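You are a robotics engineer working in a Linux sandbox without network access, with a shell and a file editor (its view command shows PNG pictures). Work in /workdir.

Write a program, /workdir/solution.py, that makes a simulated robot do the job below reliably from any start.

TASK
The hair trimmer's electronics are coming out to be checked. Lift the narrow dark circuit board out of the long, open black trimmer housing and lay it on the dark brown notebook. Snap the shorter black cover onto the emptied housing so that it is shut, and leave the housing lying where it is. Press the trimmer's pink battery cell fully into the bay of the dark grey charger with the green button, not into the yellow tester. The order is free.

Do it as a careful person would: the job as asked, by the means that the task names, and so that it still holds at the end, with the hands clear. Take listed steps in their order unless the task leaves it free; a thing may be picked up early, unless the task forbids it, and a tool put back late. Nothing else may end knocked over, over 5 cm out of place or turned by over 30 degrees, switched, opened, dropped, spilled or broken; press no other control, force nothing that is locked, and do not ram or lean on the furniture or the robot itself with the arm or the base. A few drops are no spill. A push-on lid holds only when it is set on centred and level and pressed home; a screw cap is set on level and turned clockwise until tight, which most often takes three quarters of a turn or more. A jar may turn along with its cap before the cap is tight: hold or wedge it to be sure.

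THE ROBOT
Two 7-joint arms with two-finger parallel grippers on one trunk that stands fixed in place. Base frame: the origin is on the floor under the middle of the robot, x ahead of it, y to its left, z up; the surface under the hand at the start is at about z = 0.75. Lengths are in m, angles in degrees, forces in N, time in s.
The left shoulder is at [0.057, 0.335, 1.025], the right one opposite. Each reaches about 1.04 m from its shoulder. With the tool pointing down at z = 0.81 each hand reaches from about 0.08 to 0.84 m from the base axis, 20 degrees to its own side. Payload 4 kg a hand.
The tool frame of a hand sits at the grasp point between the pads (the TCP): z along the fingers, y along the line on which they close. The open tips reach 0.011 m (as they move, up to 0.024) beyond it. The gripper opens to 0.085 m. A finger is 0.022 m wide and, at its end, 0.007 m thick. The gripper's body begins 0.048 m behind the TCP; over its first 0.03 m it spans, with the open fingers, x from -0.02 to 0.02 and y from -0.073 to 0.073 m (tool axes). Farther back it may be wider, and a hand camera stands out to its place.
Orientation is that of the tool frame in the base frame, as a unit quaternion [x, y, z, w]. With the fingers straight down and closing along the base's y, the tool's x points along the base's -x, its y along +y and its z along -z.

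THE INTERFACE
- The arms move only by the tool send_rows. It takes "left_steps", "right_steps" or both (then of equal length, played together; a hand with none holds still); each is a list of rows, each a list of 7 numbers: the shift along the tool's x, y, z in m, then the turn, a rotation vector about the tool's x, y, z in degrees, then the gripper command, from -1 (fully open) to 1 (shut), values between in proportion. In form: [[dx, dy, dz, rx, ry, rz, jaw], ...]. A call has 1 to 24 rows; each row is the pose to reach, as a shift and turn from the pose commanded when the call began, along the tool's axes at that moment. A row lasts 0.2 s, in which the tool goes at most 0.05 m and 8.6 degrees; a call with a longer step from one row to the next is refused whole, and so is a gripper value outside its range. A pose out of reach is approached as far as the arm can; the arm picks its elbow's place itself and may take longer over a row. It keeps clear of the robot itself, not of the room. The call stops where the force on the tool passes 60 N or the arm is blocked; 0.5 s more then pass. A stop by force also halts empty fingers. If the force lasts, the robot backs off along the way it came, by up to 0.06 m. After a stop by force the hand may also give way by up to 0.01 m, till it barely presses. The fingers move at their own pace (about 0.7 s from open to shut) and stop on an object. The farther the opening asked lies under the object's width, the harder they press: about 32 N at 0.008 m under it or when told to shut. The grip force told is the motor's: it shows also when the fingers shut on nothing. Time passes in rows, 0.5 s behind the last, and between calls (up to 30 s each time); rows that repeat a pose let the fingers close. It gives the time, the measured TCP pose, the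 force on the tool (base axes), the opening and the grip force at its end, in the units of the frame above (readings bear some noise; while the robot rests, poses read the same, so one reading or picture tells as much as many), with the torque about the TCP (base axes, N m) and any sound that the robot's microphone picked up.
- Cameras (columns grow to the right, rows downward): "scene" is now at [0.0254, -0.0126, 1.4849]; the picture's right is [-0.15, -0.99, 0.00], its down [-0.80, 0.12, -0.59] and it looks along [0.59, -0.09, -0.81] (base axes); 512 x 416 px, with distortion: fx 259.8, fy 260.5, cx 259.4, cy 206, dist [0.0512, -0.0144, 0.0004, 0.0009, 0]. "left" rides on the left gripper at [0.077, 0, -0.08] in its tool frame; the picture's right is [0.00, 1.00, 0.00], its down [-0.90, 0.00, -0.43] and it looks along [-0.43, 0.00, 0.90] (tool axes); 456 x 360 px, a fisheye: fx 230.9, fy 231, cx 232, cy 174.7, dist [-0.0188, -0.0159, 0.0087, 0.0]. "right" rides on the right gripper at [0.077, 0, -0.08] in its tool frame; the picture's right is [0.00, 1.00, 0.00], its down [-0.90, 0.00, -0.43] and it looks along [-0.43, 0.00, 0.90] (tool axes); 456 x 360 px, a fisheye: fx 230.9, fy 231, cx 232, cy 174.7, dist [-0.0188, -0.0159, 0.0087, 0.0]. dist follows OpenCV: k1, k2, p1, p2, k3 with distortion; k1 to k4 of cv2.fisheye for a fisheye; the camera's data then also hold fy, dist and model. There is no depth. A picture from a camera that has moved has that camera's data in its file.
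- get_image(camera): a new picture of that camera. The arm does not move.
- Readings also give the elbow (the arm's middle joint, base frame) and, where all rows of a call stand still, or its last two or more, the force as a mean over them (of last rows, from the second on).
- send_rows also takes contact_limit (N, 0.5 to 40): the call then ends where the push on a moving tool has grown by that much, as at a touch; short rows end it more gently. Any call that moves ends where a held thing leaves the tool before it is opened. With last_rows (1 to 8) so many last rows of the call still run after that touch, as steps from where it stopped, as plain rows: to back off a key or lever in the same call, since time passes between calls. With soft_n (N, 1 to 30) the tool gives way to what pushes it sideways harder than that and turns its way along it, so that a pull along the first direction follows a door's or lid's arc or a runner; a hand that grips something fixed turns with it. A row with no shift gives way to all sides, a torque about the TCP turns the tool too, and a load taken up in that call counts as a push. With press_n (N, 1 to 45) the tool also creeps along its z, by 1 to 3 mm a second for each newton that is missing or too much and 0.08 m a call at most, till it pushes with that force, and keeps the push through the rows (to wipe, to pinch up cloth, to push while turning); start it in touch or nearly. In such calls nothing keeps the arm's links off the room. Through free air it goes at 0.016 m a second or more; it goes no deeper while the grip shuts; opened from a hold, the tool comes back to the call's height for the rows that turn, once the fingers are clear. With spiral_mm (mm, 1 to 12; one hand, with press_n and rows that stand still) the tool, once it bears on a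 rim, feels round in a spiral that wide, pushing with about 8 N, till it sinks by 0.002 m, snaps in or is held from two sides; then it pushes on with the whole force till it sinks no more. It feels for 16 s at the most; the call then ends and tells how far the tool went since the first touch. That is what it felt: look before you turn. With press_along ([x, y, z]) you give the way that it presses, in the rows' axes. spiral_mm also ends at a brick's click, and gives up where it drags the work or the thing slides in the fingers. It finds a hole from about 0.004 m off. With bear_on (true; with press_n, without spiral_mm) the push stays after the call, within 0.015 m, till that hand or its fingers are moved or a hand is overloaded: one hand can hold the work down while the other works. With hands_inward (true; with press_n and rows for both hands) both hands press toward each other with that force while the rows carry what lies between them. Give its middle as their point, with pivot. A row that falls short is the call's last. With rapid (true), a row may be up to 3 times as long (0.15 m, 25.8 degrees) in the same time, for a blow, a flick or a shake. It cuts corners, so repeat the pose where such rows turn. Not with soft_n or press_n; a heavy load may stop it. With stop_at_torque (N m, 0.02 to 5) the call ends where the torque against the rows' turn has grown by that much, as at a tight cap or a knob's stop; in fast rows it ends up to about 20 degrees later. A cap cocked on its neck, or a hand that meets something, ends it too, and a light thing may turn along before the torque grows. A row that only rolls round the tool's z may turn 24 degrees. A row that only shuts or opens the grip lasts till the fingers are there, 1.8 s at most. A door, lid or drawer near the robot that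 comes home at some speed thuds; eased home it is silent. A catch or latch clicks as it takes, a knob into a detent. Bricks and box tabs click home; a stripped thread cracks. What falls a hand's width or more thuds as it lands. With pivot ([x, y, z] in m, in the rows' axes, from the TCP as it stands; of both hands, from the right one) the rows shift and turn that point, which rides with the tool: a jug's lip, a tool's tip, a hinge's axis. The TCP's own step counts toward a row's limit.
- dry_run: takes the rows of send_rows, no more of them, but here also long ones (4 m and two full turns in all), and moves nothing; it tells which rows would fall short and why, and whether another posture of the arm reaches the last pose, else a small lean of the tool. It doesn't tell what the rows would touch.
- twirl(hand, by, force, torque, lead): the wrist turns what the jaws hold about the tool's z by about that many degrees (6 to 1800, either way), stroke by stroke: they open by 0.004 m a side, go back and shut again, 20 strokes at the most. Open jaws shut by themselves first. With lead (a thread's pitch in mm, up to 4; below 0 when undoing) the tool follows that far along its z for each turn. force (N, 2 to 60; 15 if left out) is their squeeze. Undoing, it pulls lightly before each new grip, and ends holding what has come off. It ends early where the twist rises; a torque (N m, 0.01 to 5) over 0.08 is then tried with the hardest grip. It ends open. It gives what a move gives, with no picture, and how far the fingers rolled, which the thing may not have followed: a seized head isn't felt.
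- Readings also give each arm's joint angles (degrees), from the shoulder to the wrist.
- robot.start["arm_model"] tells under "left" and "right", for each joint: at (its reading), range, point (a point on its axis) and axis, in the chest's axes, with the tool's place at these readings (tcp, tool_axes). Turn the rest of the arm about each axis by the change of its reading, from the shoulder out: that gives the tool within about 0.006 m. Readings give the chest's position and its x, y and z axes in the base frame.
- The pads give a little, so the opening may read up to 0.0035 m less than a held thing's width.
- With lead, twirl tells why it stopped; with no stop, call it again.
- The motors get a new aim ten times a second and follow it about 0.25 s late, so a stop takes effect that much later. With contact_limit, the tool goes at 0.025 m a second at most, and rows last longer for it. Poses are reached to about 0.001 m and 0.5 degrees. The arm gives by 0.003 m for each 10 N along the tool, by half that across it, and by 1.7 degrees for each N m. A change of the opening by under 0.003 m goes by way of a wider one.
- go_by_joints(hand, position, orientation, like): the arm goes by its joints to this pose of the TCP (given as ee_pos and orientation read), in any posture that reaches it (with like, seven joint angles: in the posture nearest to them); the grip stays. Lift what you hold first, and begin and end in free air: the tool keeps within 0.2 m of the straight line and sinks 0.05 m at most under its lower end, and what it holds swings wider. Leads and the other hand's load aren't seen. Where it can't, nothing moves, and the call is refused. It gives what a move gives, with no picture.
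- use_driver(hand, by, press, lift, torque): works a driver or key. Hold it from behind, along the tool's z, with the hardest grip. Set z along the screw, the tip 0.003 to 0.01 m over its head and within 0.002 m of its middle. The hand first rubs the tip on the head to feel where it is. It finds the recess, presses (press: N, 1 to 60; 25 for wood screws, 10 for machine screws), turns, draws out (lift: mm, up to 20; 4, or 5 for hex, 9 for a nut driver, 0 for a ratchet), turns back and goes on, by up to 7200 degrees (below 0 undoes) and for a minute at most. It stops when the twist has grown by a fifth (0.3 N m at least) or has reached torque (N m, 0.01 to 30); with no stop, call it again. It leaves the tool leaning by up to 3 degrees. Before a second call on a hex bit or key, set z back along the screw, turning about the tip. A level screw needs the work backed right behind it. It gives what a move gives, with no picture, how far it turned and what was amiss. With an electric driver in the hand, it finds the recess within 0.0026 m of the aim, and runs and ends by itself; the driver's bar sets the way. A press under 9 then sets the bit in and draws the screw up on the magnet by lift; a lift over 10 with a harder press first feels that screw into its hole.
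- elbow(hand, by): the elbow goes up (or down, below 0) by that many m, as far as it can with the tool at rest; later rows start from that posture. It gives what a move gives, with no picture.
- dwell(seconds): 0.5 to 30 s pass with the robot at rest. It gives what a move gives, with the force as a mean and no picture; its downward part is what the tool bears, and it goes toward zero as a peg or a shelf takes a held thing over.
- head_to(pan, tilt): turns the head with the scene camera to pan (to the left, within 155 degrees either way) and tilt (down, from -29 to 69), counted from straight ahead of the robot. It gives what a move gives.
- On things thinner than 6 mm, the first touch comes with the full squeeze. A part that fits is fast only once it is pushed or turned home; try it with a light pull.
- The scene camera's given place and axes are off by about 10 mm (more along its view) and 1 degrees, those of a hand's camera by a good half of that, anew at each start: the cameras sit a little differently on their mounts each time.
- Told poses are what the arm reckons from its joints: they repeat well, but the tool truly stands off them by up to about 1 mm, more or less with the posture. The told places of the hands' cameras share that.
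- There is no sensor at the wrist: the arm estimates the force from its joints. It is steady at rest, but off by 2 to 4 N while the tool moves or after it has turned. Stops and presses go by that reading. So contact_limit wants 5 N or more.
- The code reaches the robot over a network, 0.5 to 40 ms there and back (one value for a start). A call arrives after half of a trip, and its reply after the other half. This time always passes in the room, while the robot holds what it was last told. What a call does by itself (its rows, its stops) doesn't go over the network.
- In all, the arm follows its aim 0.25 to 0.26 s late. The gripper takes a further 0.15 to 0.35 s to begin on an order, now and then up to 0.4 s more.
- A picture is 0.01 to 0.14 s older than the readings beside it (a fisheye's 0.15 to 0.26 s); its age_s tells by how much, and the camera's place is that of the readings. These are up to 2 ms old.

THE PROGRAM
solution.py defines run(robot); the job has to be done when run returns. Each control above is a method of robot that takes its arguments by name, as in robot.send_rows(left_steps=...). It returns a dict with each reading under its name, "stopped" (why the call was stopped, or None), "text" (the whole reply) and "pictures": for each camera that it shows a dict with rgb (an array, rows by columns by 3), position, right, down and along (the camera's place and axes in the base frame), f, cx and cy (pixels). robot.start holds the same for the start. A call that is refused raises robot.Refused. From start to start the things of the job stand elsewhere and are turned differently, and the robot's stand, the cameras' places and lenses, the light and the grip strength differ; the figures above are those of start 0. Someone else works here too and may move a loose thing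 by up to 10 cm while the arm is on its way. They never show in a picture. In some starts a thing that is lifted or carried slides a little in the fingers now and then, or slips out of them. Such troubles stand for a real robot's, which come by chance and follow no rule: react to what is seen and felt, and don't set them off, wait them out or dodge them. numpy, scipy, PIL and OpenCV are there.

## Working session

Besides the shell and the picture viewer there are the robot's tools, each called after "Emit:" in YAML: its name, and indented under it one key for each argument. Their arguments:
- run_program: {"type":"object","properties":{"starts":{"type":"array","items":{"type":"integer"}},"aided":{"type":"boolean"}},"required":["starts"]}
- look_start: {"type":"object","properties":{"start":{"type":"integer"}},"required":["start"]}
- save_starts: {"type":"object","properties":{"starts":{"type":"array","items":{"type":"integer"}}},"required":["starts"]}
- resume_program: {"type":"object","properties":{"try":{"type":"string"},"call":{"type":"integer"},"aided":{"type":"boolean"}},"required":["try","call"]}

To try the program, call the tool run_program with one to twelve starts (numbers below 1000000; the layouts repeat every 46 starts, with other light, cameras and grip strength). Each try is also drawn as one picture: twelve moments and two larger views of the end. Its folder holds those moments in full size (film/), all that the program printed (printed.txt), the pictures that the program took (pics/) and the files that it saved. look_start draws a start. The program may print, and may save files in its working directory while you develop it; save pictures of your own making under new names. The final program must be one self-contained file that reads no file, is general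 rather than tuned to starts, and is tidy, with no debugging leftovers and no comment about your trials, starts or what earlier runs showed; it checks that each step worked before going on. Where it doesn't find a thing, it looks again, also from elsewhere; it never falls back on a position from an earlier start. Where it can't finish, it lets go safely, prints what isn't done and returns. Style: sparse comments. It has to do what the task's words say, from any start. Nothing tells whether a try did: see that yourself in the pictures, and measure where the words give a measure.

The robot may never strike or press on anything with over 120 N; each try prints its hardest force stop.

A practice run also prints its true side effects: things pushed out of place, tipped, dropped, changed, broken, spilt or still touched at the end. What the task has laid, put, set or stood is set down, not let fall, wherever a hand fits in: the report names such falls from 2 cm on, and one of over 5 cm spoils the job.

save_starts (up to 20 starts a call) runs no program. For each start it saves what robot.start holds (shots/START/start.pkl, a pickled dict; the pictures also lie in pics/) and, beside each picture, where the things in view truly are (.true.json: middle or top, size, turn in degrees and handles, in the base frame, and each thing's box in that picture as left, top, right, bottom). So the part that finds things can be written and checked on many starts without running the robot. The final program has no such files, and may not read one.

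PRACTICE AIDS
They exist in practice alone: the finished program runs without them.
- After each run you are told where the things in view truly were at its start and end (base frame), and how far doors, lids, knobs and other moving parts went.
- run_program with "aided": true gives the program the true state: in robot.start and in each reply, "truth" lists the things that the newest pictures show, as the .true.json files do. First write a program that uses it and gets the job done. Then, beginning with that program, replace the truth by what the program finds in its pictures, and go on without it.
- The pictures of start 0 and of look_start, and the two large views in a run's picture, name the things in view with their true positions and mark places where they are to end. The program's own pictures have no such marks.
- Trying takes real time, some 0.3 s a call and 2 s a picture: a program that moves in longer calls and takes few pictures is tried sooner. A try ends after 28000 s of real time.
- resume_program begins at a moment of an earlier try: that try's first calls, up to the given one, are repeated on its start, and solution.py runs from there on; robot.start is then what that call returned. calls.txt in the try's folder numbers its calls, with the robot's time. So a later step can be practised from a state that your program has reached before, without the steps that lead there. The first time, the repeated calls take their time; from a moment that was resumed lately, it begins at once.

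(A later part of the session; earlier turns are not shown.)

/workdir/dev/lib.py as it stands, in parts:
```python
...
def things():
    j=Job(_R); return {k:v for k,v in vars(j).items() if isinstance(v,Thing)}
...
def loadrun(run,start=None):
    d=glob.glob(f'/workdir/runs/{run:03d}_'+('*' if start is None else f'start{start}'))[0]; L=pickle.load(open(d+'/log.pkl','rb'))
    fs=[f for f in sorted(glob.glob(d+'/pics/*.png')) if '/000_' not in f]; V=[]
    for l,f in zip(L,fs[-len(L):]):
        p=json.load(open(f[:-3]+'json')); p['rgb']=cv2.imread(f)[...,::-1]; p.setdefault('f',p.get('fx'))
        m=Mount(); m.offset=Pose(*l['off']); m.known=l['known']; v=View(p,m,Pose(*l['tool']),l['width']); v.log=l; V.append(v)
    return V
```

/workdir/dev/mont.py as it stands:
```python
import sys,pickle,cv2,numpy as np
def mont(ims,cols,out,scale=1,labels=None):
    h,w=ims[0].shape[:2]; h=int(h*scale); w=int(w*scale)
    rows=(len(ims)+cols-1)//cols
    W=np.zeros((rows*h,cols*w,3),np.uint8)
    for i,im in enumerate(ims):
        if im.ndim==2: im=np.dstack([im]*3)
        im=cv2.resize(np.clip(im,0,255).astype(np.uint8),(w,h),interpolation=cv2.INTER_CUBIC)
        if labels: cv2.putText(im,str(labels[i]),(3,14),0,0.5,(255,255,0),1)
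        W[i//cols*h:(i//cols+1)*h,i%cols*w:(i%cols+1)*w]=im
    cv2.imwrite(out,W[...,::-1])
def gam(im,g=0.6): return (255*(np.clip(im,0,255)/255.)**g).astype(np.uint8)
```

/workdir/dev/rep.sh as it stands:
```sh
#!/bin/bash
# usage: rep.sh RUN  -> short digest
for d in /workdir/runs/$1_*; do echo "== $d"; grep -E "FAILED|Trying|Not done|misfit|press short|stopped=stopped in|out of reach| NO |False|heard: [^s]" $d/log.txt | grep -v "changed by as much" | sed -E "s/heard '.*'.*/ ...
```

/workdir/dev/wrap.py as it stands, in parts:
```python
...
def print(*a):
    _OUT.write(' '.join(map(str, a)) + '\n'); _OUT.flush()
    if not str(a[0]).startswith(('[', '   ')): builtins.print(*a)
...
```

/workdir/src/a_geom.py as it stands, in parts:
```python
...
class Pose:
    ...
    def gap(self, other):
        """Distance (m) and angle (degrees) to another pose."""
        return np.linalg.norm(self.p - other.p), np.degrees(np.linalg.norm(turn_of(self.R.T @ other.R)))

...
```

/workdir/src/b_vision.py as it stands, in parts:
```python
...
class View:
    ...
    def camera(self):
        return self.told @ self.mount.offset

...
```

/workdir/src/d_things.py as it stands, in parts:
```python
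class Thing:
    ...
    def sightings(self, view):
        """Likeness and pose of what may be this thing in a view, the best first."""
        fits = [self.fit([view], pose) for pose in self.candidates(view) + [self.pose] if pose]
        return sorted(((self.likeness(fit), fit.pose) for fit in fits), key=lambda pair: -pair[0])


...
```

Emit:
run_program:
  starts: [3,8,10,12,13,14]

```text
start 3: the program ran to its end; ended at 448 s after 315 calls; force stops 0; side effects: none; picture: runs/023_start3/film.png
truly, at the start (base frame, m): circuit board middle [0.37, -0.028, 0.76], turned 90.0 degrees; dark notebook middle [0.407, -0.339, 0.755], turned -168.0 degrees; trimmer housing middle [0.37, -0.049, 0.757], turned 90.0 degrees; battery cell middle [0.453, -0.139, 0.757], turned 54.0 degrees; cell charger bay top [0.608, 0.273, 0.774], turned -19.0 degrees; contact cleaner nozzle middle [0.584, -0.416, 0.964], slid to -0.0 (shut 0.0, open 0.003); contact cleaner can middle [0.584, -0.408, 0.853], turned 90.0 degrees; stubby screwdriver middle [0.518, -0.31, 0.766], turned 95.0 degrees; computer mouse middle [0.585, -0.25, 0.772], turned 174.0 degrees; notebook cover middle [0.407, -0.339, 0.761], turned to -0.0 degrees (shut 0.0, open 178.0); flux tin lid middle [0.584, -0.148, 0.768], turned 90.0 degrees; flux brush middle [0.518, -0.153, 0.754], turned -92.0 degrees; clear tape roll middle [0.582, -0.348, 0.762], turned 90.0 degrees; trimmer cover middle [0.32, 0.101, 0.758], turned 90.0 degrees; flux tin middle [0.584, -0.148, 0.761], turned 90.0 degrees; trimmer power button middle [0.319, 0.072, 0.761], slid to -0.0 (shut 0.0, open 0.001)
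truly, at the end (base frame, m): circuit board middle [0.405, -0.342, 0.77], turned 54.0 degrees; dark notebook middle [0.407, -0.339, 0.755], turned -168.0 degrees; trimmer housing middle [0.371, -0.048, 0.757], turned 91.0 degrees; battery cell middle [0.607, 0.274, 0.781], turned -19.0 degrees; cell charger bay top [0.607, 0.274, 0.774], turned -19.0 degrees; contact cleaner nozzle middle [0.584, -0.416, 0.964], slid to -0.0 (shut 0.0, open 0.003); notebook cover middle [0.407, -0.339, 0.761], turned to -0.0 degrees (shut 0.0, open 178.0); contact cleaner can middle [0.584, -0.408, 0.853], turned 90.0 degrees; cell charger plug middle [0.575, 0.427, 0.806], turned 0.0 degrees; stubby screwdriver middle [0.518, -0.31, 0.766], turned 95.0 degrees; cell charger cord middle [0.537, 0.35, 0.758]; clear tape roll middle [0.582, -0.348, 0.762], turned 90.0 degrees; computer mouse middle [0.585, -0.25, 0.772], turned 174.0 degrees; stiff cleaning brush middle [0.522, -0.582, 0.754], turned 93.0 degrees; cell charger middle [0.602, 0.258, 0.768], turned -19.0 degrees; flux brush middle [0.518, -0.153, 0.754], turned -92.0 degrees
truly, parts that move: contact cleaner nozzle slides from 0 (shut) to 3 (open) mm: -0 at the start, -0 to -0 on the way, -0 at the end; notebook cover turns from 0 (shut) to 178 (open) degrees: -0 at the start, -0 to -0 on the way, -0 at the end; trimmer power button slides from 0 (shut) to 1 (open) mm: -0 at the start, -0 to -0 on the way, -0 at the end; motor spring clip slides from -1 (shut) to 1 (open) mm: -0.6 at the start, -0.6 to -0.6 on the way, -0.6 at the end; circuit board spring contact slides from -1 (shut) to 2 (open) mm: -0.6 at the start, -0.6 to -0.6 on the way, -0.6 at the end; soldering iron button slides from 0 (shut) to 1 (open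) mm: -0 at the start, -0 to -0 on the way, -0 at the end; cell tester spring contact slides from -1 (shut) to 2 (open) mm: -0.6 at the start, -0.6 to -0.6 on the way, -0.6 at the end; charger button slides from 0 (shut) to 1 (open) mm: -0 at the start, -0 to -0 on the way, -0 at the end
Trying again: the cover slipped out of the fingers.

start 8: the program ran to its end; ended at 430 s after 295 calls; force stops 0; side effects: none; picture: runs/023_start8/film.png
truly, at the start (base frame, m): circuit board middle [0.37, 0.072, 0.76], turned 90.0 degrees; dark notebook middle [0.283, -0.276, 0.755], turned 179.0 degrees; trimmer housing middle [0.37, 0.051, 0.757], turned 90.0 degrees; battery cell middle [0.446, 0.128, 0.757], turned -121.0 degrees; cell charger bay top [0.589, 0.387, 0.774], turned 12.0 degrees; cell charger middle [0.592, 0.37, 0.768], turned 12.0 degrees; cell charger cord middle [0.533, 0.439, 0.757]; trimmer cover middle [0.32, 0.201, 0.758], turned 90.0 degrees; trimmer power button middle [0.319, 0.172, 0.761], slid to -0.0 (shut 0.0, open 0.001); cell charger plug middle [0.575, 0.527, 0.806], turned 0.0 degrees; circuit board spring contact middle [0.367, 0.053, 0.759], slid to -0.0006 (shut -0.001, open 0.002); flux brush middle [0.518, -0.053, 0.754], turned -92.0 degrees; contact cleaner nozzle middle [0.584, -0.316, 0.964], slid to -0.0 (shut 0.0, open 0.003); cell tester middle [0.675, 0.165, 0.764], turned -90.0 degrees; flux tin lid middle [0.584, -0.048, 0.768], turned 90.0 degrees; flux tin middle [0.584, -0.048, 0.761], turned 90.0 degrees
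truly, at the end (base frame, m): circuit board middle [0.282, -0.28, 0.77], turned 70.0 degrees; dark notebook middle [0.283, -0.276, 0.755], turned 179.0 degrees; trimmer housing middle [0.372, 0.052, 0.757], turned 92.0 degrees; battery cell middle [0.59, 0.386, 0.781], turned 12.0 degrees; cell charger bay top [0.589, 0.387, 0.774], turned 12.0 degrees; contact cleaner nozzle middle [0.584, -0.316, 0.964], slid to -0.0 (shut 0.0, open 0.003); contact cleaner can middle [0.584, -0.308, 0.853], turned 90.0 degrees; notebook cover middle [0.283, -0.276, 0.761], turned to -0.0 degrees (shut 0.0, open 178.0); cell charger cord middle [0.533, 0.439, 0.757]; stiff cleaning brush middle [0.522, -0.482, 0.754], turned 93.0 degrees; cell charger plug middle [0.575, 0.527, 0.806], turned 0.0 degrees; stubby screwdriver middle [0.518, -0.21, 0.766], turned 95.0 degrees; cell charger middle [0.593, 0.37, 0.768], turned 12.0 degrees; clear tape roll middle [0.582, -0.248, 0.762], turned 90.0 degrees; thermal pad blister pack middle [0.62, -0.385, 0.756], turned 78.0 degrees; green spare board middle [0.518, -0.615, 0.754], turned 94.0 degrees
truly, parts that move: trimmer power button slides from 0 (shut) to 1 (open) mm: -0 at the start, -0 to -0 on the way, -0 at the end; circuit board spring contact slides from -1 (shut) to 2 (open) mm: -0.6 at the start, -0.6 to -0.6 on the way, -0.6 at the end; contact cleaner nozzle slides from 0 (shut) to 3 (open) mm: -0 at the start, -0 to -0 on the way, -0 at the end; notebook cover turns from 0 (shut) to 178 (open) degrees: -0 at the start, -0 to -0 on the way, -0 at the end; motor spring clip slides from -1 (shut) to 1 (open) mm: -0.6 at the start, -0.6 to -0.6 on the way, -0.6 at the end; soldering iron button slides from 0 (shut) to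 1 (open) mm: -0 at the start, -0 to -0 on the way, -0 at the end; charger button slides from 0 (shut) to 1 (open) mm: -0 at the start, -0 to -0 on the way, -0 at the end; cell tester spring contact slides from -1 (shut) to 2 (open) mm: -0.6 at the start, -0.6 to -0.6 on the way, -0.6 at the end

start 10: the program ran to its end; ended at 468 s after 330 calls; force stops 0; side effects: none; picture: runs/023_start10/film.png
truly, at the start (base frame, m): circuit board middle [0.42, 0.072, 0.76], turned 90.0 degrees; dark notebook middle [0.418, -0.268, 0.755], turned 84.0 degrees; trimmer housing middle [0.42, 0.051, 0.757], turned 90.0 degrees; battery cell middle [0.505, 0.352, 0.757], turned 40.0 degrees; cell charger bay top [0.649, 0.392, 0.776], turned 171.0 degrees; cell charger plug middle [0.625, 0.527, 0.806], turned 0.0 degrees; cell charger middle [0.652, 0.409, 0.771], turned 171.0 degrees; cell charger cord middle [0.666, 0.449, 0.759]; circuit board spring contact middle [0.417, 0.053, 0.759], slid to -0.0006 (shut -0.001, open 0.002); trimmer cover middle [0.37, 0.201, 0.758], turned 90.0 degrees; trimmer power button middle [0.369, 0.172, 0.761], slid to -0.0 (shut 0.0, open 0.001); flux brush middle [0.568, -0.053, 0.754], turned -92.0 degrees; cell tester middle [0.725, 0.165, 0.764], turned -90.0 degrees; notebook cover middle [0.418, -0.268, 0.761], turned to -0.0 degrees (shut 0.0, open 178.0); contact cleaner nozzle middle [0.634, -0.316, 0.964], slid to -0.0 (shut 0.0, open 0.003); microfibre cloth middle [0.857, 0.452, 0.753], its own corners [[0.968, 0.352, 0.753], [0.96, 0.556, 0.753], [0.754, 0.548, 0.753], [0.762, 0.344, 0.754]], 100% lying open
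truly, at the end (base frame, m): circuit board middle [0.417, -0.271, 0.77], turned 65.0 degrees; dark notebook middle [0.418, -0.267, 0.755], turned 84.0 degrees; trimmer housing middle [0.419, 0.05, 0.757], turned 90.0 degrees; battery cell middle [0.648, 0.39, 0.784], turned 170.0 degrees; cell charger bay top [0.649, 0.39, 0.777], turned 170.0 degrees; contact cleaner nozzle middle [0.634, -0.316, 0.964], slid to -0.0 (shut 0.0, open 0.003); notebook cover middle [0.418, -0.267, 0.761], turned to -0.0 degrees (shut 0.0, open 178.0); contact cleaner can middle [0.634, -0.308, 0.853], turned 90.0 degrees; stiff cleaning brush middle [0.572, -0.482, 0.754], turned 93.0 degrees; cell charger plug middle [0.625, 0.527, 0.806], turned 0.0 degrees; stubby screwdriver middle [0.568, -0.21, 0.766], turned 95.0 degrees; cell charger middle [0.652, 0.407, 0.773], turned 170.0 degrees; clear tape roll middle [0.632, -0.248, 0.762], turned 90.0 degrees; trimmer cover middle [0.419, 0.072, 0.768], turned 90.0 degrees; cell charger cord middle [0.666, 0.45, 0.758]; thermal pad blister pack middle [0.67, -0.385, 0.756], turned 78.0 degrees
truly, parts that move: circuit board spring contact slides from -1 (shut) to 2 (open) mm: -0.6 at the start, -0.6 to -0.6 on the way, -0.6 at the end; trimmer power button slides from 0 (shut) to 1 (open) mm: -0 at the start, -0 to -0 on the way, -0 at the end; notebook cover turns from 0 (shut) to 178 (open) degrees: -0 at the start, -0 to -0 on the way, -0 at the end; contact cleaner nozzle slides from 0 (shut) to 3 (open) mm: -0 at the start, -0 to -0 on the way, -0 at the end; motor spring clip slides from -1 (shut) to 1 (open) mm: -0.6 at the start, -0.6 to -0.6 on the way, -0.6 at the end; charger button slides from 0 (shut) to 1 (open) mm: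 -0 at the start, -0 to -0 on the way, -0 at the end; cell tester spring contact slides from -1 (shut) to 2 (open) mm: -0.6 at the start, -0.6 to -0.6 on the way, -0.6 at the end; cell charger spring contact slides from -1 (shut) to 2 (open) mm: -0.6 at the start, -0.6 to 0.4 on the way, 0.1 at the end

start 12: the program ran to its end; ended at 481 s after 335 calls; force stops 0; side effects: none; picture: runs/023_start12/film.png
truly, at the start (base frame, m): circuit board middle [0.37, 0.022, 0.76], turned 90.0 degrees; dark notebook middle [0.326, -0.296, 0.755], turned 133.0 degrees; trimmer housing middle [0.37, 0.001, 0.757], turned 90.0 degrees; battery cell middle [0.241, 0.12, 0.757], turned 64.0 degrees; cell charger bay top [0.594, 0.35, 0.775], turned 133.0 degrees; flux tin lid middle [0.584, -0.098, 0.768], turned 90.0 degrees; flux tin middle [0.584, -0.098, 0.761], turned 90.0 degrees; flux brush middle [0.518, -0.103, 0.754], turned -92.0 degrees; cordless soldering iron middle [0.654, -0.05, 0.784], turned 90.0 degrees; computer mouse middle [0.585, -0.2, 0.772], turned 174.0 degrees; brass wool pot middle [0.584, -0.018, 0.766], turned 90.0 degrees; cell charger plug middle [0.575, 0.477, 0.806], turned 0.0 degrees; contact cleaner nozzle middle [0.584, -0.366, 0.964], slid to -0.0 (shut 0.0, open 0.003); cell charger middle [0.606, 0.362, 0.769], turned 133.0 degrees; soldering iron stand middle [0.654, -0.078, 0.77], turned 90.0 degrees; cell charger cord middle [0.583, 0.39, 0.757]
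truly, at the end (base frame, m): circuit board middle [0.324, -0.299, 0.77], turned 63.0 degrees; dark notebook middle [0.326, -0.296, 0.755], turned 133.0 degrees; trimmer housing middle [0.371, 0.0, 0.757], turned 92.0 degrees; battery cell middle [0.593, 0.35, 0.783], turned 129.0 degrees; cell charger bay top [0.592, 0.35, 0.777], turned 129.0 degrees; contact cleaner nozzle middle [0.584, -0.366, 0.964], slid to -0.0 (shut 0.0, open 0.003); contact cleaner can middle [0.584, -0.358, 0.853], turned 90.0 degrees; notebook cover middle [0.326, -0.296, 0.761], turned to -0.0 degrees (shut 0.0, open 178.0); cell charger plug middle [0.575, 0.477, 0.806], turned 0.0 degrees; stubby screwdriver middle [0.518, -0.26, 0.766], turned 95.0 degrees; cell charger cord middle [0.579, 0.391, 0.757]; stiff cleaning brush middle [0.522, -0.532, 0.754], turned 93.0 degrees; clear tape roll middle [0.582, -0.298, 0.762], turned 90.0 degrees; cell charger middle [0.605, 0.361, 0.771], turned 129.0 degrees; thermal pad blister pack middle [0.62, -0.435, 0.756], turned 78.0 degrees; computer mouse middle [0.585, -0.2, 0.772], turned 174.0 degrees
truly, parts that move: contact cleaner nozzle slides from 0 (shut) to 3 (open) mm: -0 at the start, -0 to -0 on the way, -0 at the end; notebook cover turns from 0 (shut) to 178 (open) degrees: -0 at the start, -0 to -0 on the way, -0 at the end; trimmer power button slides from 0 (shut) to 1 (open) mm: -0 at the start, -0 to -0 on the way, -0 at the end; circuit board spring contact slides from -1 (shut) to 2 (open) mm: -0.6 at the start, -0.6 to -0.6 on the way, -0.6 at the end; motor spring clip slides from -1 (shut) to 1 (open) mm: -0.6 at the start, -0.6 to -0.6 on the way, -0.6 at the end; charger button slides from 0 (shut) to 1 (open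) mm: -0 at the start, -0 to -0 on the way, -0 at the end; cell charger spring contact slides from -1 (shut) to 2 (open) mm: -0.6 at the start, -0.6 to 0.1 on the way, -0.1 at the end; cell tester spring contact slides from -1 (shut) to 2 (open) mm: -0.6 at the start, -0.6 to -0.6 on the way, -0.6 at the end
Trying again: the cell slipped out of the fingers.

start 13: the program ran to its end; ended at 662 s after 457 calls; force stops 0; side effects: none; picture: runs/023_start13/film.png
truly, at the start (base frame, m): circuit board middle [0.42, 0.072, 0.76], turned 90.0 degrees; dark notebook middle [0.395, -0.324, 0.755], turned -91.0 degrees; trimmer housing middle [0.42, 0.051, 0.757], turned 90.0 degrees; battery cell middle [0.38, 0.363, 0.757], turned -46.0 degrees; cell charger bay top [0.642, 0.421, 0.774], turned 56.0 degrees; cell charger cord middle [0.603, 0.432, 0.757]; cell charger plug middle [0.625, 0.527, 0.806], turned 0.0 degrees; cell charger middle [0.656, 0.412, 0.768], turned 56.0 degrees; contact cleaner nozzle middle [0.634, -0.316, 0.964], slid to -0.0 (shut 0.0, open 0.003); trimmer cover middle [0.37, 0.201, 0.758], turned 90.0 degrees; flux brush middle [0.568, -0.053, 0.754], turned -92.0 degrees; circuit board spring contact middle [0.417, 0.053, 0.759], slid to -0.0006 (shut -0.001, open 0.002); trimmer power button middle [0.369, 0.172, 0.761], slid to -0.0 (shut 0.0, open 0.001); stubby screwdriver middle [0.568, -0.21, 0.766], turned 95.0 degrees; flux tin lid middle [0.634, -0.048, 0.768], turned 90.0 degrees; computer mouse middle [0.635, -0.15, 0.772], turned 174.0 degrees
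truly, at the end (base frame, m): circuit board middle [0.395, -0.328, 0.77], turned 56.0 degrees; dark notebook middle [0.395, -0.324, 0.755], turned -91.0 degrees; trimmer housing middle [0.421, 0.05, 0.757], turned 91.0 degrees; battery cell middle [0.643, 0.42, 0.781], turned 56.0 degrees; cell charger bay top [0.642, 0.421, 0.774], turned 56.0 degrees; contact cleaner nozzle middle [0.634, -0.316, 0.964], slid to -0.0 (shut 0.0, open 0.003); notebook cover middle [0.395, -0.324, 0.761], turned to -0.0 degrees (shut 0.0, open 178.0); contact cleaner can middle [0.634, -0.308, 0.853], turned 90.0 degrees; stiff cleaning brush middle [0.572, -0.482, 0.754], turned 93.0 degrees; cell charger cord middle [0.604, 0.432, 0.757]; cell charger plug middle [0.625, 0.527, 0.806], turned 0.0 degrees; stubby screwdriver middle [0.568, -0.21, 0.766], turned 95.0 degrees; cell charger middle [0.656, 0.411, 0.768], turned 56.0 degrees; clear tape roll middle [0.632, -0.248, 0.762], turned 90.0 degrees; trimmer cover middle [0.42, 0.072, 0.768], turned 91.0 degrees; thermal pad blister pack middle [0.67, -0.385, 0.756], turned 78.0 degrees
truly, parts that move: contact cleaner nozzle slides from 0 (shut) to 3 (open) mm: -0 at the start, -0 to -0 on the way, -0 at the end; circuit board spring contact slides from -1 (shut) to 2 (open) mm: -0.6 at the start, -0.6 to -0.6 on the way, -0.6 at the end; trimmer power button slides from 0 (shut) to 1 (open) mm: -0 at the start, -0 to -0 on the way, -0 at the end; notebook cover turns from 0 (shut) to 178 (open) degrees: -0 at the start, -0 to -0 on the way, -0 at the end; motor spring clip slides from -1 (shut) to 1 (open) mm: -0.6 at the start, -0.6 to -0.6 on the way, -0.6 at the end; soldering iron button slides from 0 (shut) to 1 (open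) mm: -0 at the start, -0 to -0 on the way, -0 at the end; charger button slides from 0 (shut) to 1 (open) mm: -0 at the start, -0 to -0 on the way, -0 at the end; cell tester spring contact slides from -1 (shut) to 2 (open) mm: -0.6 at the start, -0.6 to -0.6 on the way, -0.6 at the end
Trying again: the board slipped out of the fingers.
Trying again: the board slipped out of the fingers.

start 14: the program ran to its end; ended at 417 s after 293 calls; force stops 0; side effects: none; picture: runs/023_start14/film.png
truly, at the start (base frame, m): circuit board middle [0.37, 0.022, 0.76], turned 90.0 degrees; dark notebook middle [0.41, -0.404, 0.755], turned 106.0 degrees; trimmer housing middle [0.37, 0.001, 0.757], turned 90.0 degrees; battery cell middle [0.317, 0.273, 0.757], turned -136.0 degrees; cell charger bay top [0.592, 0.356, 0.779], turned 117.0 degrees; flux tin lid middle [0.584, -0.098, 0.768], turned 90.0 degrees; flux tin middle [0.584, -0.098, 0.761], turned 90.0 degrees; flux brush middle [0.518, -0.103, 0.754], turned -92.0 degrees; cordless soldering iron middle [0.654, -0.05, 0.784], turned 90.0 degrees; computer mouse middle [0.585, -0.2, 0.772], turned 174.0 degrees; brass wool pot middle [0.584, -0.018, 0.766], turned 90.0 degrees; contact cleaner nozzle middle [0.584, -0.366, 0.964], slid to -0.0 (shut 0.0, open 0.003); soldering iron stand middle [0.654, -0.078, 0.77], turned 90.0 degrees; stubby screwdriver middle [0.518, -0.26, 0.766], turned 95.0 degrees; contact cleaner can middle [0.584, -0.358, 0.853], turned 90.0 degrees; clear tape roll middle [0.582, -0.298, 0.762], turned 90.0 degrees
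truly, at the end (base frame, m): circuit board middle [0.408, -0.406, 0.77], turned 44.0 degrees; dark notebook middle [0.41, -0.404, 0.755], turned 106.0 degrees; trimmer housing middle [0.37, 0.001, 0.757], turned 90.0 degrees; battery cell middle [0.595, 0.357, 0.785], turned 118.0 degrees; cell charger bay top [0.595, 0.356, 0.779], turned 118.0 degrees; contact cleaner nozzle middle [0.584, -0.366, 0.964], slid to -0.0 (shut 0.0, open 0.003); notebook cover middle [0.41, -0.404, 0.761], turned to -0.0 degrees (shut 0.0, open 178.0); contact cleaner can middle [0.584, -0.358, 0.853], turned 90.0 degrees; cell charger plug middle [0.575, 0.477, 0.806], turned 0.0 degrees; stubby screwdriver middle [0.518, -0.26, 0.766], turned 95.0 degrees; cell charger cord middle [0.58, 0.388, 0.758]; stiff cleaning brush middle [0.522, -0.532, 0.754], turned 93.0 degrees; clear tape roll middle [0.582, -0.298, 0.762], turned 90.0 degrees; cell charger middle [0.61, 0.364, 0.772], turned 118.0 degrees; thermal pad blister pack middle [0.62, -0.435, 0.756], turned 78.0 degrees; computer mouse middle [0.585, -0.2, 0.772], turned 174.0 degrees
truly, parts that move: contact cleaner nozzle slides from 0 (shut) to 3 (open) mm: -0 at the start, -0 to -0 on the way, -0 at the end; notebook cover turns from 0 (shut) to 178 (open) degrees: -0 at the start, -0 to -0 on the way, -0 at the end; trimmer power button slides from 0 (shut) to 1 (open) mm: -0 at the start, -0 to -0 on the way, -0 at the end; motor spring clip slides from -1 (shut) to 1 (open) mm: -0.6 at the start, -0.6 to -0.6 on the way, -0.6 at the end; circuit board spring contact slides from -1 (shut) to 2 (open) mm: -0.6 at the start, -0.6 to -0.6 on the way, -0.6 at the end; soldering iron button slides from 0 (shut) to 1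 (open) mm: -0 at the start, -0 to -0 on the way, -0 at the end; charger button slides from 0 (shut) to 1 (open) mm: -0 at the start, -0 to -0 on the way, -0 at the end; cell tester spring contact slides from -1 (shut) to 2 (open) mm: -0.6 at the start, -0.6 to -0.6 on the way, -0.6 at the end
```

```bash
cd /workdir && dev/rep.sh 023 170 20
```

```text
== /workdir/runs/023_start10
[108 v18] press short -0.5 
[132 v19] press short -4.2 
   misfit cell 0.5 1.9 (-0.3 -0.4 1.8) r[-0.0, -0.2, 0.1]
[281 v45] press short 0.6 
   misfit cover 1.1 1.7 (-0.8 0.5 1.5) r[-0.1, -0.3, -0.7]
[316 v47] press short -4.7 
   misfit cover 0.8 0.6 (-0.6 0.4 0.5) r[-0.0, -0.2, -0.6]
== /workdir/runs/023_start12
[85 v16]    left stopped=stopped in row 3 (left hand): the held thing left the tool[] at (239.8 118.7 827.4) y64.0 t0.4 j7 83.1
[85 v16] send FAILED the cell slipped out of the fingers
Trying again: the cell slipped out of the fingers.
[152 v26] press short 0.3 
[173 v27] press short -1.2 
   misfit cell 0.8 1.1 (-0.1 -0.8 1.0) r[-0.0, -0.1, -0.1]
[320 v53] press short -0.1 
   misfit cover 0.5 1.5 (-0.2 0.3 1.1) r[0.2, -0.4, 0.3]
== /workdir/runs/023_start13
[108 v18] press short -0.3 
[133 v19] press short -4.7 
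   misfit cell 0.8 0.4 (-0.1 -0.8 0.4) r[0.0, -0.1, -0.0]
[212 v34]    right stopped=stopped in row 15 (right hand): the held thing left the tool[] at (403.3 -175.0 803.1) y-20.4 t0.4 j7 133.9
[212 v34] send FAILED the board slipped out of the fingers
Trying again: the board slipped out of the fingers.
[232 v38] confirm board False from (404.2 -175.1 752.0) y0.0 t0.0 ->  [0.72, 0.26, 0.25]
[237 v39] confirm tipped board False from (404.2 -175.1 752.0) y0.0 t0.0 ->  [0.09, 0.0, 0.0]
[288 v50]    right stopped=stopped in row 10 (right hand): the held thing left the tool[] at (396.2 -244.3 803.0) y-31.6 t0.6 j7 138.2
[288 v50] send FAILED the board slipped out of the fingers
Trying again: the board slipped out of the fingers.
[308 v54] confirm board False from (397.0 -244.5 752.0) y0.0 t0.0 ->  [0.72, 0.25, 0.25]
[313 v55] confirm tipped board False from (397.0 -244.5 752.0) y0.0 t0.0 ->  [0.28, 0.27, 0.0]
[442 v78] press short -4.9 
   misfit cover 1.4 2.9 (0.3 -0.9 -1.1) r[-0.2, 2.3, 0.7]
== /workdir/runs/023_start14
[107 v18] press short 1.5 
[130 v19] press short -2.8 
   misfit cell 0.9 0.5 (0.0 0.9 -0.5) r[-0.0, 0.1, 0.1]
[278 v45] press short 0.7 
   misfit cover 0.5 1.1 (0.3 -0.5 1.0) r[0.0, 0.1, -0.0]
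== /workdir/runs/023_start3
[98 v16] press short 3.0 
[119 v17] press short -1.5 
   misfit cell 0.7 0.6 (-0.1 -0.6 0.6) r[-0.0, -0.0, 0.3]
[257 v43] send FAILED the cover slipped out of the fingers
Trying again: the cover slipped out of the fingers.
[258 v43]    right stopped=stopped in row 2 (left hand): the held thing left the tool[] at (359.7 -380.0 1049.6) y-43.2 t0.1 j7 145.1
[300 v48] press short 0.8 
   misfit cover 0.6 1.4 (0.3 -0.4 1.2) r[-0.2, 0.2, 0.2]
== /workdir/runs/023_start8
[109 v19] press short 0.4 
[132 v20] press short -2.9 
   misfit cell 1.1 0.5 (-0.2 -1.1 0.4) r[-0.0, -0.2, 0.1]
[280 v46] press short 0.4 
   misfit cover 1.0 0.8 (-0.4 -0.9 0.7) r[-0.0, -0.2, 0.1]
```

View /workdir/runs/023_start12/film.png

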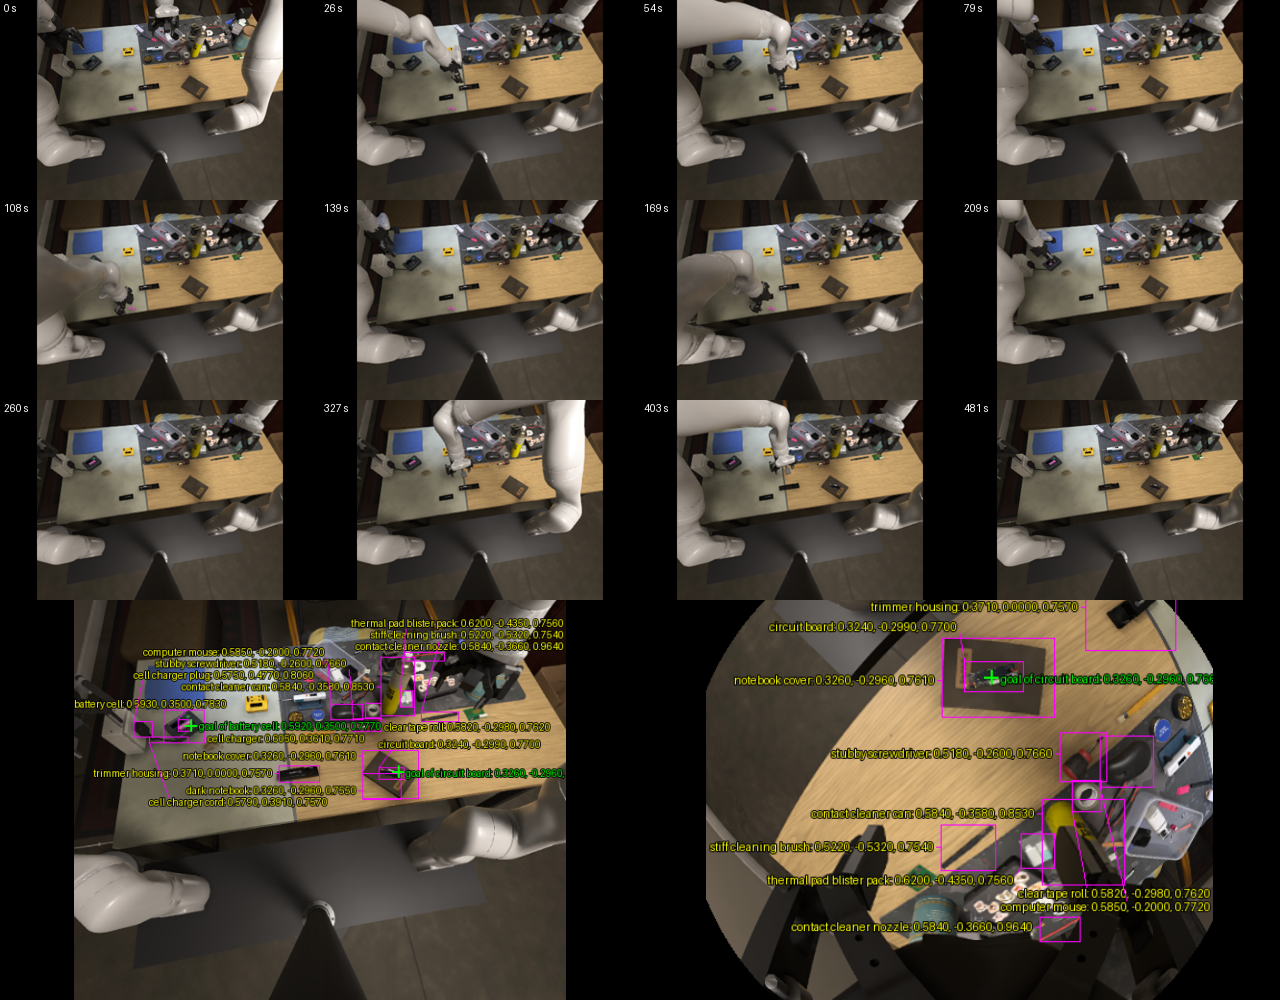

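```bash
cd /workdir && sed -n '/^\[212/,$p' runs/023_start13/log.txt | cut -c1-260 | head -70
```

```text
[212 v34]    right stopped=stopped in row 15 (right hand): the held thing left the tool; the commanded pose is now the measured one [] at (403.3 -175.0 803.1) y-20.4 t0.4 j7 133.9
[212 v34] send FAILED the board slipped out of the fingers
Trying again: the board slipped out of the fingers.
[218 v35] confirm notebook True from (395.6 -324.5 750.8) y88.9 t0.0 -> (395.3 -324.7 751.0) y88.9 t0.0 [1.0, 1.0, 1.0]
[232 v38] confirm board False from (404.2 -175.1 752.0) y0.0 t0.0 ->  [0.72, 0.26, 0.25]
[237 v39] confirm tipped board False from (404.2 -175.1 752.0) y0.0 t0.0 ->  [0.09, 0.0, 0.0]
[265 v47] confirm board True from (404.2 -175.1 752.0) y0.0 t0.0 -> (399.7 -96.8 750.8) y61.2 t1.0 [0.77, 0.2, 0.18]
[277 v49]    settle board (400.1 -96.7 750.0) y61.4 t1.0 m[0.81, 0.8] sh0.13
[282 v50]    settle board (400.1 -96.7 750.0) y61.4 t0.3 m[0.81, 0.79, 0.64] sh0.18
[286 v50] pick board w0.0485 j7 121.3
[288 v50]    right stopped=stopped in row 10 (right hand): the held thing left the tool; the commanded pose is now the measured one [] at (396.2 -244.3 803.0) y-31.6 t0.6 j7 138.2
[288 v50] send FAILED the board slipped out of the fingers
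Trying again: the board slipped out of the fingers.
[294 v51] confirm notebook True from (395.3 -324.7 751.0) y88.9 t0.0 -> (395.4 -324.5 750.9) y89.0 t0.0 [1.0, 1.0, 1.0]
[308 v54] confirm board False from (397.0 -244.5 752.0) y0.0 t0.0 ->  [0.72, 0.25, 0.25]
[313 v55] confirm tipped board False from (397.0 -244.5 752.0) y0.0 t0.0 ->  [0.28, 0.27, 0.0]
[341 v63] confirm board True from (397.0 -244.5 752.0) y0.0 t0.0 -> (400.3 -186.7 750.4) y61.2 t0.1 [0.74, 0.26, 0.24]
[353 v65]    settle board (400.4 -186.7 750.0) y60.9 t0.7 m[0.79, 0.84] sh0.26
[358 v66]    settle board (400.5 -186.7 750.4) y61.0 t0.3 m[0.82, 0.86, 0.6] sh0.35
[362 v66] pick board w0.0485 j7 133.4
[366 v67]    grip board (-3.9 -0.2 31.3) r[-1.6, -0.8, 90.6] m0.96 w0.0479
[366 v67]    settle notebook (395.3 -324.4 751.6) y89.0 t0.1 m[1.0, 1.0] sh0.39
[367 v67]    right stopped=stopped in row 5 (right hand): the force on the tool changed by as much as was asked; the commanded pose now lies on the row's line, as far along as the tool got [] at (393.4 -322.5 794.2) y-33.4 t1.0 j7 151.4
[369 v67] lay_down goal (392.7 -322.8 794.0) y-33.9 t1.6
[373 v68] confirm notebook True from (395.3 -324.4 751.6) y89.0 t0.1 -> (395.2 -324.7 750.8) y89.0 t0.0 [1.0, 1.0, 1.0]
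[381 v70] confirm board True from (396.5 -324.3 762.8) y57.3 t1.0 -> (396.3 -324.6 760.3) y56.5 t1.6 [0.85, 0.83, 0.34]
[387 v71] confirm housing True from (420.8 50.8 749.7) y90.4 t0.0 -> (420.3 50.6 750.8) y90.5 t0.0 [0.97, 0.97, 0.72]
[398 v73]    settle housing (420.7 50.4 751.1) y91.3 t3.0 m[0.13, 0.4] sh0.05
[403 v74] confirm cover True from (370.8 199.3 751.0) y89.6 t4.8 -> (370.1 200.5 754.6) y91.0 t4.0 [1.0, 0.76, 0.73]
[415 v76]    settle cover (370.3 200.7 755.5) y90.5 t4.6 m[0.82, 1.0] sh0.39
[420 v77]    settle cover (370.2 200.5 755.6) y90.5 t4.6 m[0.81, 1.0, 0.99] sh0.53
[424 v77] pick cover w0.0323 j7 105.9
[428 v78]    grip cover (0.2 -0.0 24.8) r[-0.1, -0.1, -0.1] m0.95 w0.0323
[428 v78]    settle housing (420.5 50.5 751.1) y91.3 t3.0 m[0.83, 0.98, 0.65] sh0.71
[436 v78]    left stopped=None ['heard: snap'] at (420.2 70.6 789.8) y91.5 t2.5 j7 77.5
[442 v78] press short -4.9 heard 'heard: snap'  794.2:-3 793.4:1 791.9:1 791.2:2 791.1:5 791.0:7 789.8:10 789.8:12 789.6:16 787.2:13 787.2:16 785.4:18
[456 v80]    settle cover (420.8 72.2 764.5) y91.9 t0.9 m[0.64, 0.9] sh0.25
   misfit cover 1.4 2.9 (0.3 -0.9 -1.1) r[-0.2, 2.3, 0.7]
```

```bash
cd /workdir && cut -c1-330 runs/023_start10/log.txt | head -60
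```

```text
[12 v1] confirm housing True from (415.9 44.3 753.1) y89.8 t0.0 -> (416.2 46.7 753.5) y89.8 t0.0 [1.0, 0.9, 0.64]
[40 v7] calibrate left (2.4 1.7 3.8) r[0.0, 0.5, 0.2] housing (419.8 50.6 751.4) y90.0 t0.1 m[0.93, 0.91, 0.68, 1.0, 0.75, 0.84] sh0.30 sw-0.24
[51 v10] confirm charger True from (652.1 409.5 776.5) y170.8 t2.7 -> (651.5 407.9 780.2) y170.6 t1.7 [0.84, 0.51, 0.47]
[59 v12]    settle charger (652.0 408.3 780.3) y170.6 t2.7 m[0.82, 0.89] sh0.43
[63 v13] confirm cell True from (503.2 351.4 759.8) y39.5 t0.1 -> (504.4 350.9 760.4) y39.5 t0.1 [1.0, 1.0, 0.46]
[75 v15]    settle cell (504.8 351.3 759.0) y39.8 t0.5 m[0.98, 0.98] sh0.31
[80 v16]    settle cell (504.9 351.2 759.1) y39.7 t0.8 m[0.94, 1.0, 1.0] sh0.46
[84 v16] pick cell w0.0141 j7 153.7
[88 v17]    grip cell (0.4 0.2 20.5) r[0.1, -0.0, 0.0] m0.96 w0.0141
[88 v17]    settle charger (652.1 408.2 780.0) y170.7 t2.7 m[0.82, 0.88, 0.87] sh0.51
[91 v18]    grip cell (0.4 0.3 20.3) r[0.1, -0.4, 0.0] m0.88 w0.0141
[91 v18]    settle charger (652.1 408.2 779.8) y170.7 t2.8 m[0.82, 0.88, 0.87, 0.79] sh0.53
[108 v18] press short -0.5 heard ''  817.4:-2 815.5:-1 815.2:1 814.0:1 812.1:2 810.3:1 809.2:2 808.8:3 807.4:3 806.9:6 806.8:8 806.7:9 806.4:10 806.2:13 806.1:15
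[112 v19]    settle charger (652.2 406.5 780.5) y171.3 t5.0 m[0.94] sh0.00
[132 v19] press short -4.2 heard ''  823.4:-2 822.4:-2 820.6:-2 819.4:-2 818.3:-3 816.0:-4 815.1:-4 814.0:-2 813.7:-0 813.5:1 813.1:2 813.0:7 813.1:8 813.1:12 813.0:13 812.9:16
[142 v21]    settle charger (651.5 405.7 781.0) y170.2 t5.1 m[0.83, 0.83] sh0.53
[142 v21]    settle cell (648.7 388.9 788.4) y170.4 t5.1 m[0.94, 0.97] sh0.72
   misfit cell 0.5 1.9 (-0.3 -0.4 1.8) r[-0.0, -0.2, 0.1]
[148 v22] confirm housing True from (419.8 50.6 751.4) y90.0 t0.1 -> (427.8 52.4 744.7) y90.0 t0.0 [1.0, 1.0, 0.69]
[175 v28] calibrate right (-2.0 -6.6 -7.0) r[-0.5, 0.3, 0.3] housing (420.4 50.6 749.2) y90.2 t0.0 m[0.88, 0.74, 0.63, 0.99, 0.67, 0.77] sh0.37 sw-0.17
[179 v29] confirm notebook True from (416.7 -268.3 748.5) y84.1 t0.0 -> (418.9 -268.3 750.4) y84.0 t0.1 [1.0, 1.0, 0.45]
[188 v31] confirm board True from (420.3 75.1 751.2) y90.2 t0.0 -> (419.2 75.6 755.2) y90.7 t2.2 [0.78, 0.78, 0.3]
[199 v33]    settle board (420.2 75.1 751.9) y90.5 t1.3 m[0.89, 0.8] sh0.30
[204 v34]    settle board (420.3 74.9 751.9) y90.6 t0.6 m[0.89, 0.82, 0.65] sh0.28
[208 v34] pick board w0.0483 j7 134.7
[212 v35]    grip board (-0.9 -0.6 31.9) r[-5.1, -4.6, 89.7] m0.87 w0.0483
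[212 v35]    settle notebook (418.8 -268.0 751.0) y84.0 t0.1 m[1.0, 1.0] sh0.32
[213 v35]    right stopped=stopped in row 6 (right hand): the force on the tool changed by as much as was asked; the commanded pose now lies on the row's line, as far along as the tool got [] at (418.3 -267.6 793.8) y-24.5 t2.3 j7 154.0
[215 v35] lay_down goal (421.2 -268.6 793.8) y-24.4 t6.1
[219 v36] confirm notebook True from (418.8 -268.0 751.0) y84.0 t0.1 -> (419.0 -268.3 750.8) y84.0 t0.1 [1.0, 1.0, 1.0]
[222 v37] confirm board True from (418.0 -267.6 761.9) y65.3 t4.1 -> (419.0 -268.5 761.7) y65.1 t0.5 [0.79, 0.72, 0.32]
[228 v38] confirm housing True from (420.4 50.6 749.2) y90.2 t0.0 -> (419.8 50.6 750.7) y89.6 t0.0 [1.0, 1.0, 0.86]
[239 v40]    settle housing (419.5 50.4 751.2) y90.1 t0.0 m[0.78, 0.97] sh0.18
[244 v41] confirm cover True from (368.7 201.0 753.1) y90.4 t3.3 -> (369.6 200.0 754.7) y90.3 t3.6 [1.0, 0.78, 0.71]
[256 v43]    settle cover (369.8 199.6 755.6) y89.8 t4.3 m[0.81, 0.98] sh0.07
[261 v44]    settle cover (369.9 199.7 755.8) y89.8 t4.3 m[0.81, 0.98, 0.99] sh0.21
[265 v44] pick cover w0.0323 j7 102.6
[269 v45]    grip cover (-0.4 -0.6 24.8) r[-0.1, 0.3, 0.1] m0.95 w0.0323
[269 v45]    settle housing (419.6 50.3 751.3) y90.1 t0.1 m[0.78, 0.96, 1.0] sh0.26
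[281 v45] press short 0.6 heard ''  792.9:-0 791.8:1 791.6:3 791.5:8 791.4:10 791.3:15 791.4:16 791.3:18 790.3:21 790.1:24
[295 v47]    settle cover (419.0 71.5 766.1) y89.4 t0.3 m[0.73, 0.86] sh0.06
   misfit cover 1.1 1.7 (-0.8 0.5 1.5) r[-0.1, -0.3, -0.7]
[313 v47]    left stopped=None ['heard: snap'] at (419.7 71.0 797.6) y89.4 t0.4 j7 77.8
[316 v47] press short -4.7 heard 'heard: snap'  808.4:0 807.2:0 806.0:0 803.9:1 803.0:1 800.9:1 799.7:1 798.9:3 798.8:6 798.7:8 798.5:11 798.4:13 797.6:16 797.6:18 797.5:22
[329 v49]    settle cover (419.2 71.7 765.1) y89.5 t0.2 m[0.73, 0.85] sh0.16
   misfit cover 0.8 0.6 (-0.6 0.4 0.5) r[-0.0, -0.2, -0.6]
```

```bash
cd /workdir && cat > dev/t2.py <<'E'
from lib import *
T=things()['board']
for run,st in ((23,13),(23,10),(23,3),(18,3),(18,9)):
    V=loadrun(run,st); out=[]
    for i,v in enumerate(V):
        if v.log['hand']!='right' or not v.log['known'] or v.log['load'] or (run==18 and i>26): continue
        T.pose=None; S=T.sightings(v); keep=[]
        for l,p in S:
            if l>0.4 and all(p.gap(q)[0]>0.01 for _,q in keep): keep.append((l,p))
        if keep: out.append(f"v{i} h{(v.camera.p[2]-.75)*100:.0f}:"+' '.join(f"{l:.2f}@({p.p[0]*1000:.0f},{p.p[1]*1000:.0f})" for l,p in keep))
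    print(run,st,' | '.join(out))
E
cd dev && time python t2.py; ls ../shots | tr '\n' ' '
```

```text
23 13 v30 h26:0.40@(461,-355) | v31 h20:0.81@(420,75) | v32 h17:0.89@(421,75) | v33 h17:0.92@(420,75) | v34 h16:0.69@(420,76) | v36 h20:0.67@(399,-97) | v37 h20:0.68@(400,-97) | v38 h20:0.72@(400,-96) | v39 h20:0.75@(399,-97) | v40 h38:0.58@(399,-98) | v41 h38:0.56@(399,-99) | v43 h38:0.56@(400,-98) | v45 h38:0.62@(400,-98) | v46 h20:0.64@(399,-97) | v47 h20:0.77@(400,-97) | v48 h17:0.82@(400,-97) | v49 h17:0.78@(400,-97) | v50 h15:0.65@(400,-97) | v51 h26:0.62@(399,-188) | v52 h20:0.69@(400,-187) | v53 h20:0.71@(400,-187) | v54 h20:0.72@(400,-186) | v55 h20:0.74@(400,-187) | v56 h38:0.63@(399,-188) | v57 h38:0.59@(399,-188) | v58 h38:0.41@(703,-475) | v62 h20:0.74@(400,-187) | v63 h20:0.74@(400,-187) | v64 h17:0.81@(400,-187) | v65 h17:0.83@(400,-186) | v66 h15:0.64@(400,-187) | v68 h26:0.83@(396,-325) | v69 h20:0.71@(397,-324) | v70 h20:0.85@(396,-325)
23 10 v30 h20:0.65@(420,75) | v31 h20:0.78@(419,76) | v32 h17:0.88@(420,75) | v33 h17:0.80@(420,75) | v34 h15:0.68@(421,75) | v36 h25:0.74@(420,-269) | v37 h20:0.79@(419,-268)
23 3 v27 h37:0.67@(367,-27) 0.46@(382,-0) | v29 h19:0.83@(369,-24) | v30 h16:0.98@(369,-24) | v31 h16:0.88@(369,-24) | v32 h14:0.73@(369,-24) | v34 h25:0.90@(406,-340) | v35 h19:0.85@(406,-339) 0.40@(509,-287)
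18 3 v9 h19:0.88@(369,-24) | v10 h16:0.98@(369,-24) | v11 h16:0.97@(370,-24) | v12 h14:0.74@(369,-24) | v15 h37:0.43@(529,-288) 0.40@(563,-157) | v23 h37:0.42@(529,-289) 0.41@(512,-313)
18 9 v9 h19:0.90@(469,26) | v10 h16:0.97@(469,25) | v11 h16:0.90@(469,26) | v12 h14:0.81@(469,26) | v13 h31:0.86@(408,-308) | v14 h19:0.88@(408,-306)
0 1 10 11 12 13 14 15 16 17 18 19 2 20 21 22 23 24 25 26 27 28 29 3 30 31 32 33 34 35 36 37 38 39 4 40 41 42 43 44 45 46 47 48 49 5 50 51 52 53 54 55 56 57 58 59 6 7 8 9 
real	2m44.738s
user	2m42.082s
sys	0m2.373s
```

Emit:
save_starts:
  starts: [51,57,85,97,103,131]

```text
shots/51: start.pkl, pics/000_scene.true.json, pics/000_right.true.json, pics/000_left.true.json
shots/57: start.pkl, pics/000_scene.true.json, pics/000_right.true.json, pics/000_left.true.json
shots/85: start.pkl, pics/000_scene.true.json, pics/000_right.true.json, pics/000_left.true.json
shots/97: start.pkl, pics/000_scene.true.json, pics/000_right.true.json, pics/000_left.true.json
shots/103: start.pkl, pics/000_scene.true.json, pics/000_right.true.json, pics/000_left.true.json
shots/131: start.pkl, pics/000_scene.true.json, pics/000_right.true.json, pics/000_left.true.json
```

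```bash
cd /workdir && python - <<'E'
import json,glob
for s in (5,51,97,11,57,103,39,85,131,41,20,28,35):
    out={}
    for f in glob.glob(f'shots/{s}/pics/*.true.json'):
        d=json.load(open(f)); d=d if isinstance(d,list) else d.get('things',d)
        for t in d:
            if t['name'].startswith('cell charger') and ('cord' not in t['name'] and 'plug' not in t['name']) : out[t['name']]={k:v for k,v in t.items() if k not in('name','box')}
    print(s,out)
E
```

```text
5 {'cell charger bay': {'top': [0.793, 0.433, 0.767], 'size': [0.046, 0.016], 'yaw': 39.0}}
51 {'cell charger bay': {'top': [0.793, 0.433, 0.767], 'size': [0.046, 0.016], 'yaw': 39.0}}
97 {'cell charger bay': {'top': [0.793, 0.433, 0.767], 'size': [0.046, 0.016], 'yaw': 39.0}}
11 {'cell charger bay': {'top': [0.658, 0.26, 0.764], 'size': [0.046, 0.016], 'yaw': -7.0}, 'cell charger': {'centre': [0.66, 0.278, 0.765], 'size': [0.104, 0.076, 0.037], 'yaw': -7.0, 'tilt': 165, 'foot_top_z': [0.736, 0.794]}}
57 {'cell charger bay': {'top': [0.658, 0.26, 0.764], 'size': [0.046, 0.016], 'yaw': -7.0}}
103 {'cell charger bay': {'top': [0.658, 0.26, 0.764], 'size': [0.046, 0.016], 'yaw': -7.0}}
39 {'cell charger bay': {'top': [0.701, 0.457, 0.794], 'size': [0.046, 0.016], 'yaw': 49.0}}
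85 {'cell charger bay': {'top': [0.701, 0.457, 0.794], 'size': [0.046, 0.016], 'yaw': 49.0}}
131 {'cell charger bay': {'top': [0.701, 0.457, 0.794], 'size': [0.046, 0.016], 'yaw': 49.0}, 'cell charger': {'centre': [0.691, 0.466, 0.783], 'size': [0.104, 0.076, 0.037], 'yaw': 49.0, 'tilt': 126, 'foot_top_z': [0.74, 0.826]}}
41 {'cell charger bay': {'top': [0.562, 0.312, 0.777], 'size': [0.046, 0.016], 'yaw': 117.0}, 'cell charger': {'centre': [0.578, 0.32, 0.774], 'size': [0.104, 0.076, 0.037], 'yaw': 117.0, 'tilt': 10, 'foot_top_z': [0.75, 0.799]}}
20 {'cell charger bay': {'top': [0.577, 0.341, 0.78], 'size': [0.046, 0.016], 'yaw': -153.0}, 'cell charger': {'centre': [0.57, 0.356, 0.774], 'size': [0.104, 0.076, 0.037], 'yaw': -153.0, 'tilt': 6, 'foot_top_z': [0.749, 0.798]}}
28 {'cell charger bay': {'top': [0.606, 0.335, 0.78], 'size': [0.046, 0.016], 'yaw': -146.0}, 'cell charger': {'centre': [0.597, 0.349, 0.774], 'size': [0.104, 0.076, 0.037], 'yaw': -146.0, 'tilt': 6, 'foot_top_z': [0.749, 0.799]}}
35 {'cell charger bay': {'top': [0.564, 0.236, 0.777], 'size': [0.046, 0.016], 'yaw': -151.0}, 'cell charger': {'centre': [0.555, 0.251, 0.773], 'size': [0.104, 0.076, 0.037], 'yaw': -151.0, 'tilt': 5, 'foot_top_z': [0.749, 0.796]}}
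```

Emit:
look_start:
  start: 57

```text
time: 0.0
left_ee_pos: [0.4915, 0.232, 1.0494]
left_orientation: [0.0, 1.0, 0.0, 0.0]
left_force: [0.0, 0.0, 0.0]
left_ft_torque: [0.0, 0.0, 0.0]
left_grip_width: 0.0853
left_grip_force: 0.0
left_joint angles: [-25.2, 30.9, -63.4, 81.8, 27.5, 84.0, 142.4]
left_elbow: [0.2471, 0.4281, 1.3889]
right_ee_pos: [0.5116, -0.1831, 0.989]
right_orientation: [0.0, 1.0, 0.0, 0.0]
right_force: [0.0, 0.0, 0.0]
right_ft_torque: [0.0, 0.0, 0.0]
right_grip_width: 0.0853
right_grip_force: 0.0
right_joint angles: [-10.4, 32.8, -47.1, 83.5, 24.3, 74.3, 141.2]
right_elbow: [0.2791, -0.3779, 1.3811]
chest position: [0.0, -0.0001, 1.0247]
chest axes: [[1.0, 0.0, 0.0], [0.0, 1.0, 0.0], [0.0, 0.0, 1.0]]
head pan, tilt: [-9.7, 53.6]
pictures: runs/025_start57/pics/000_scene.png, runs/025_start57/pics/000_right.png, runs/025_start57/pics/000_left.png
```

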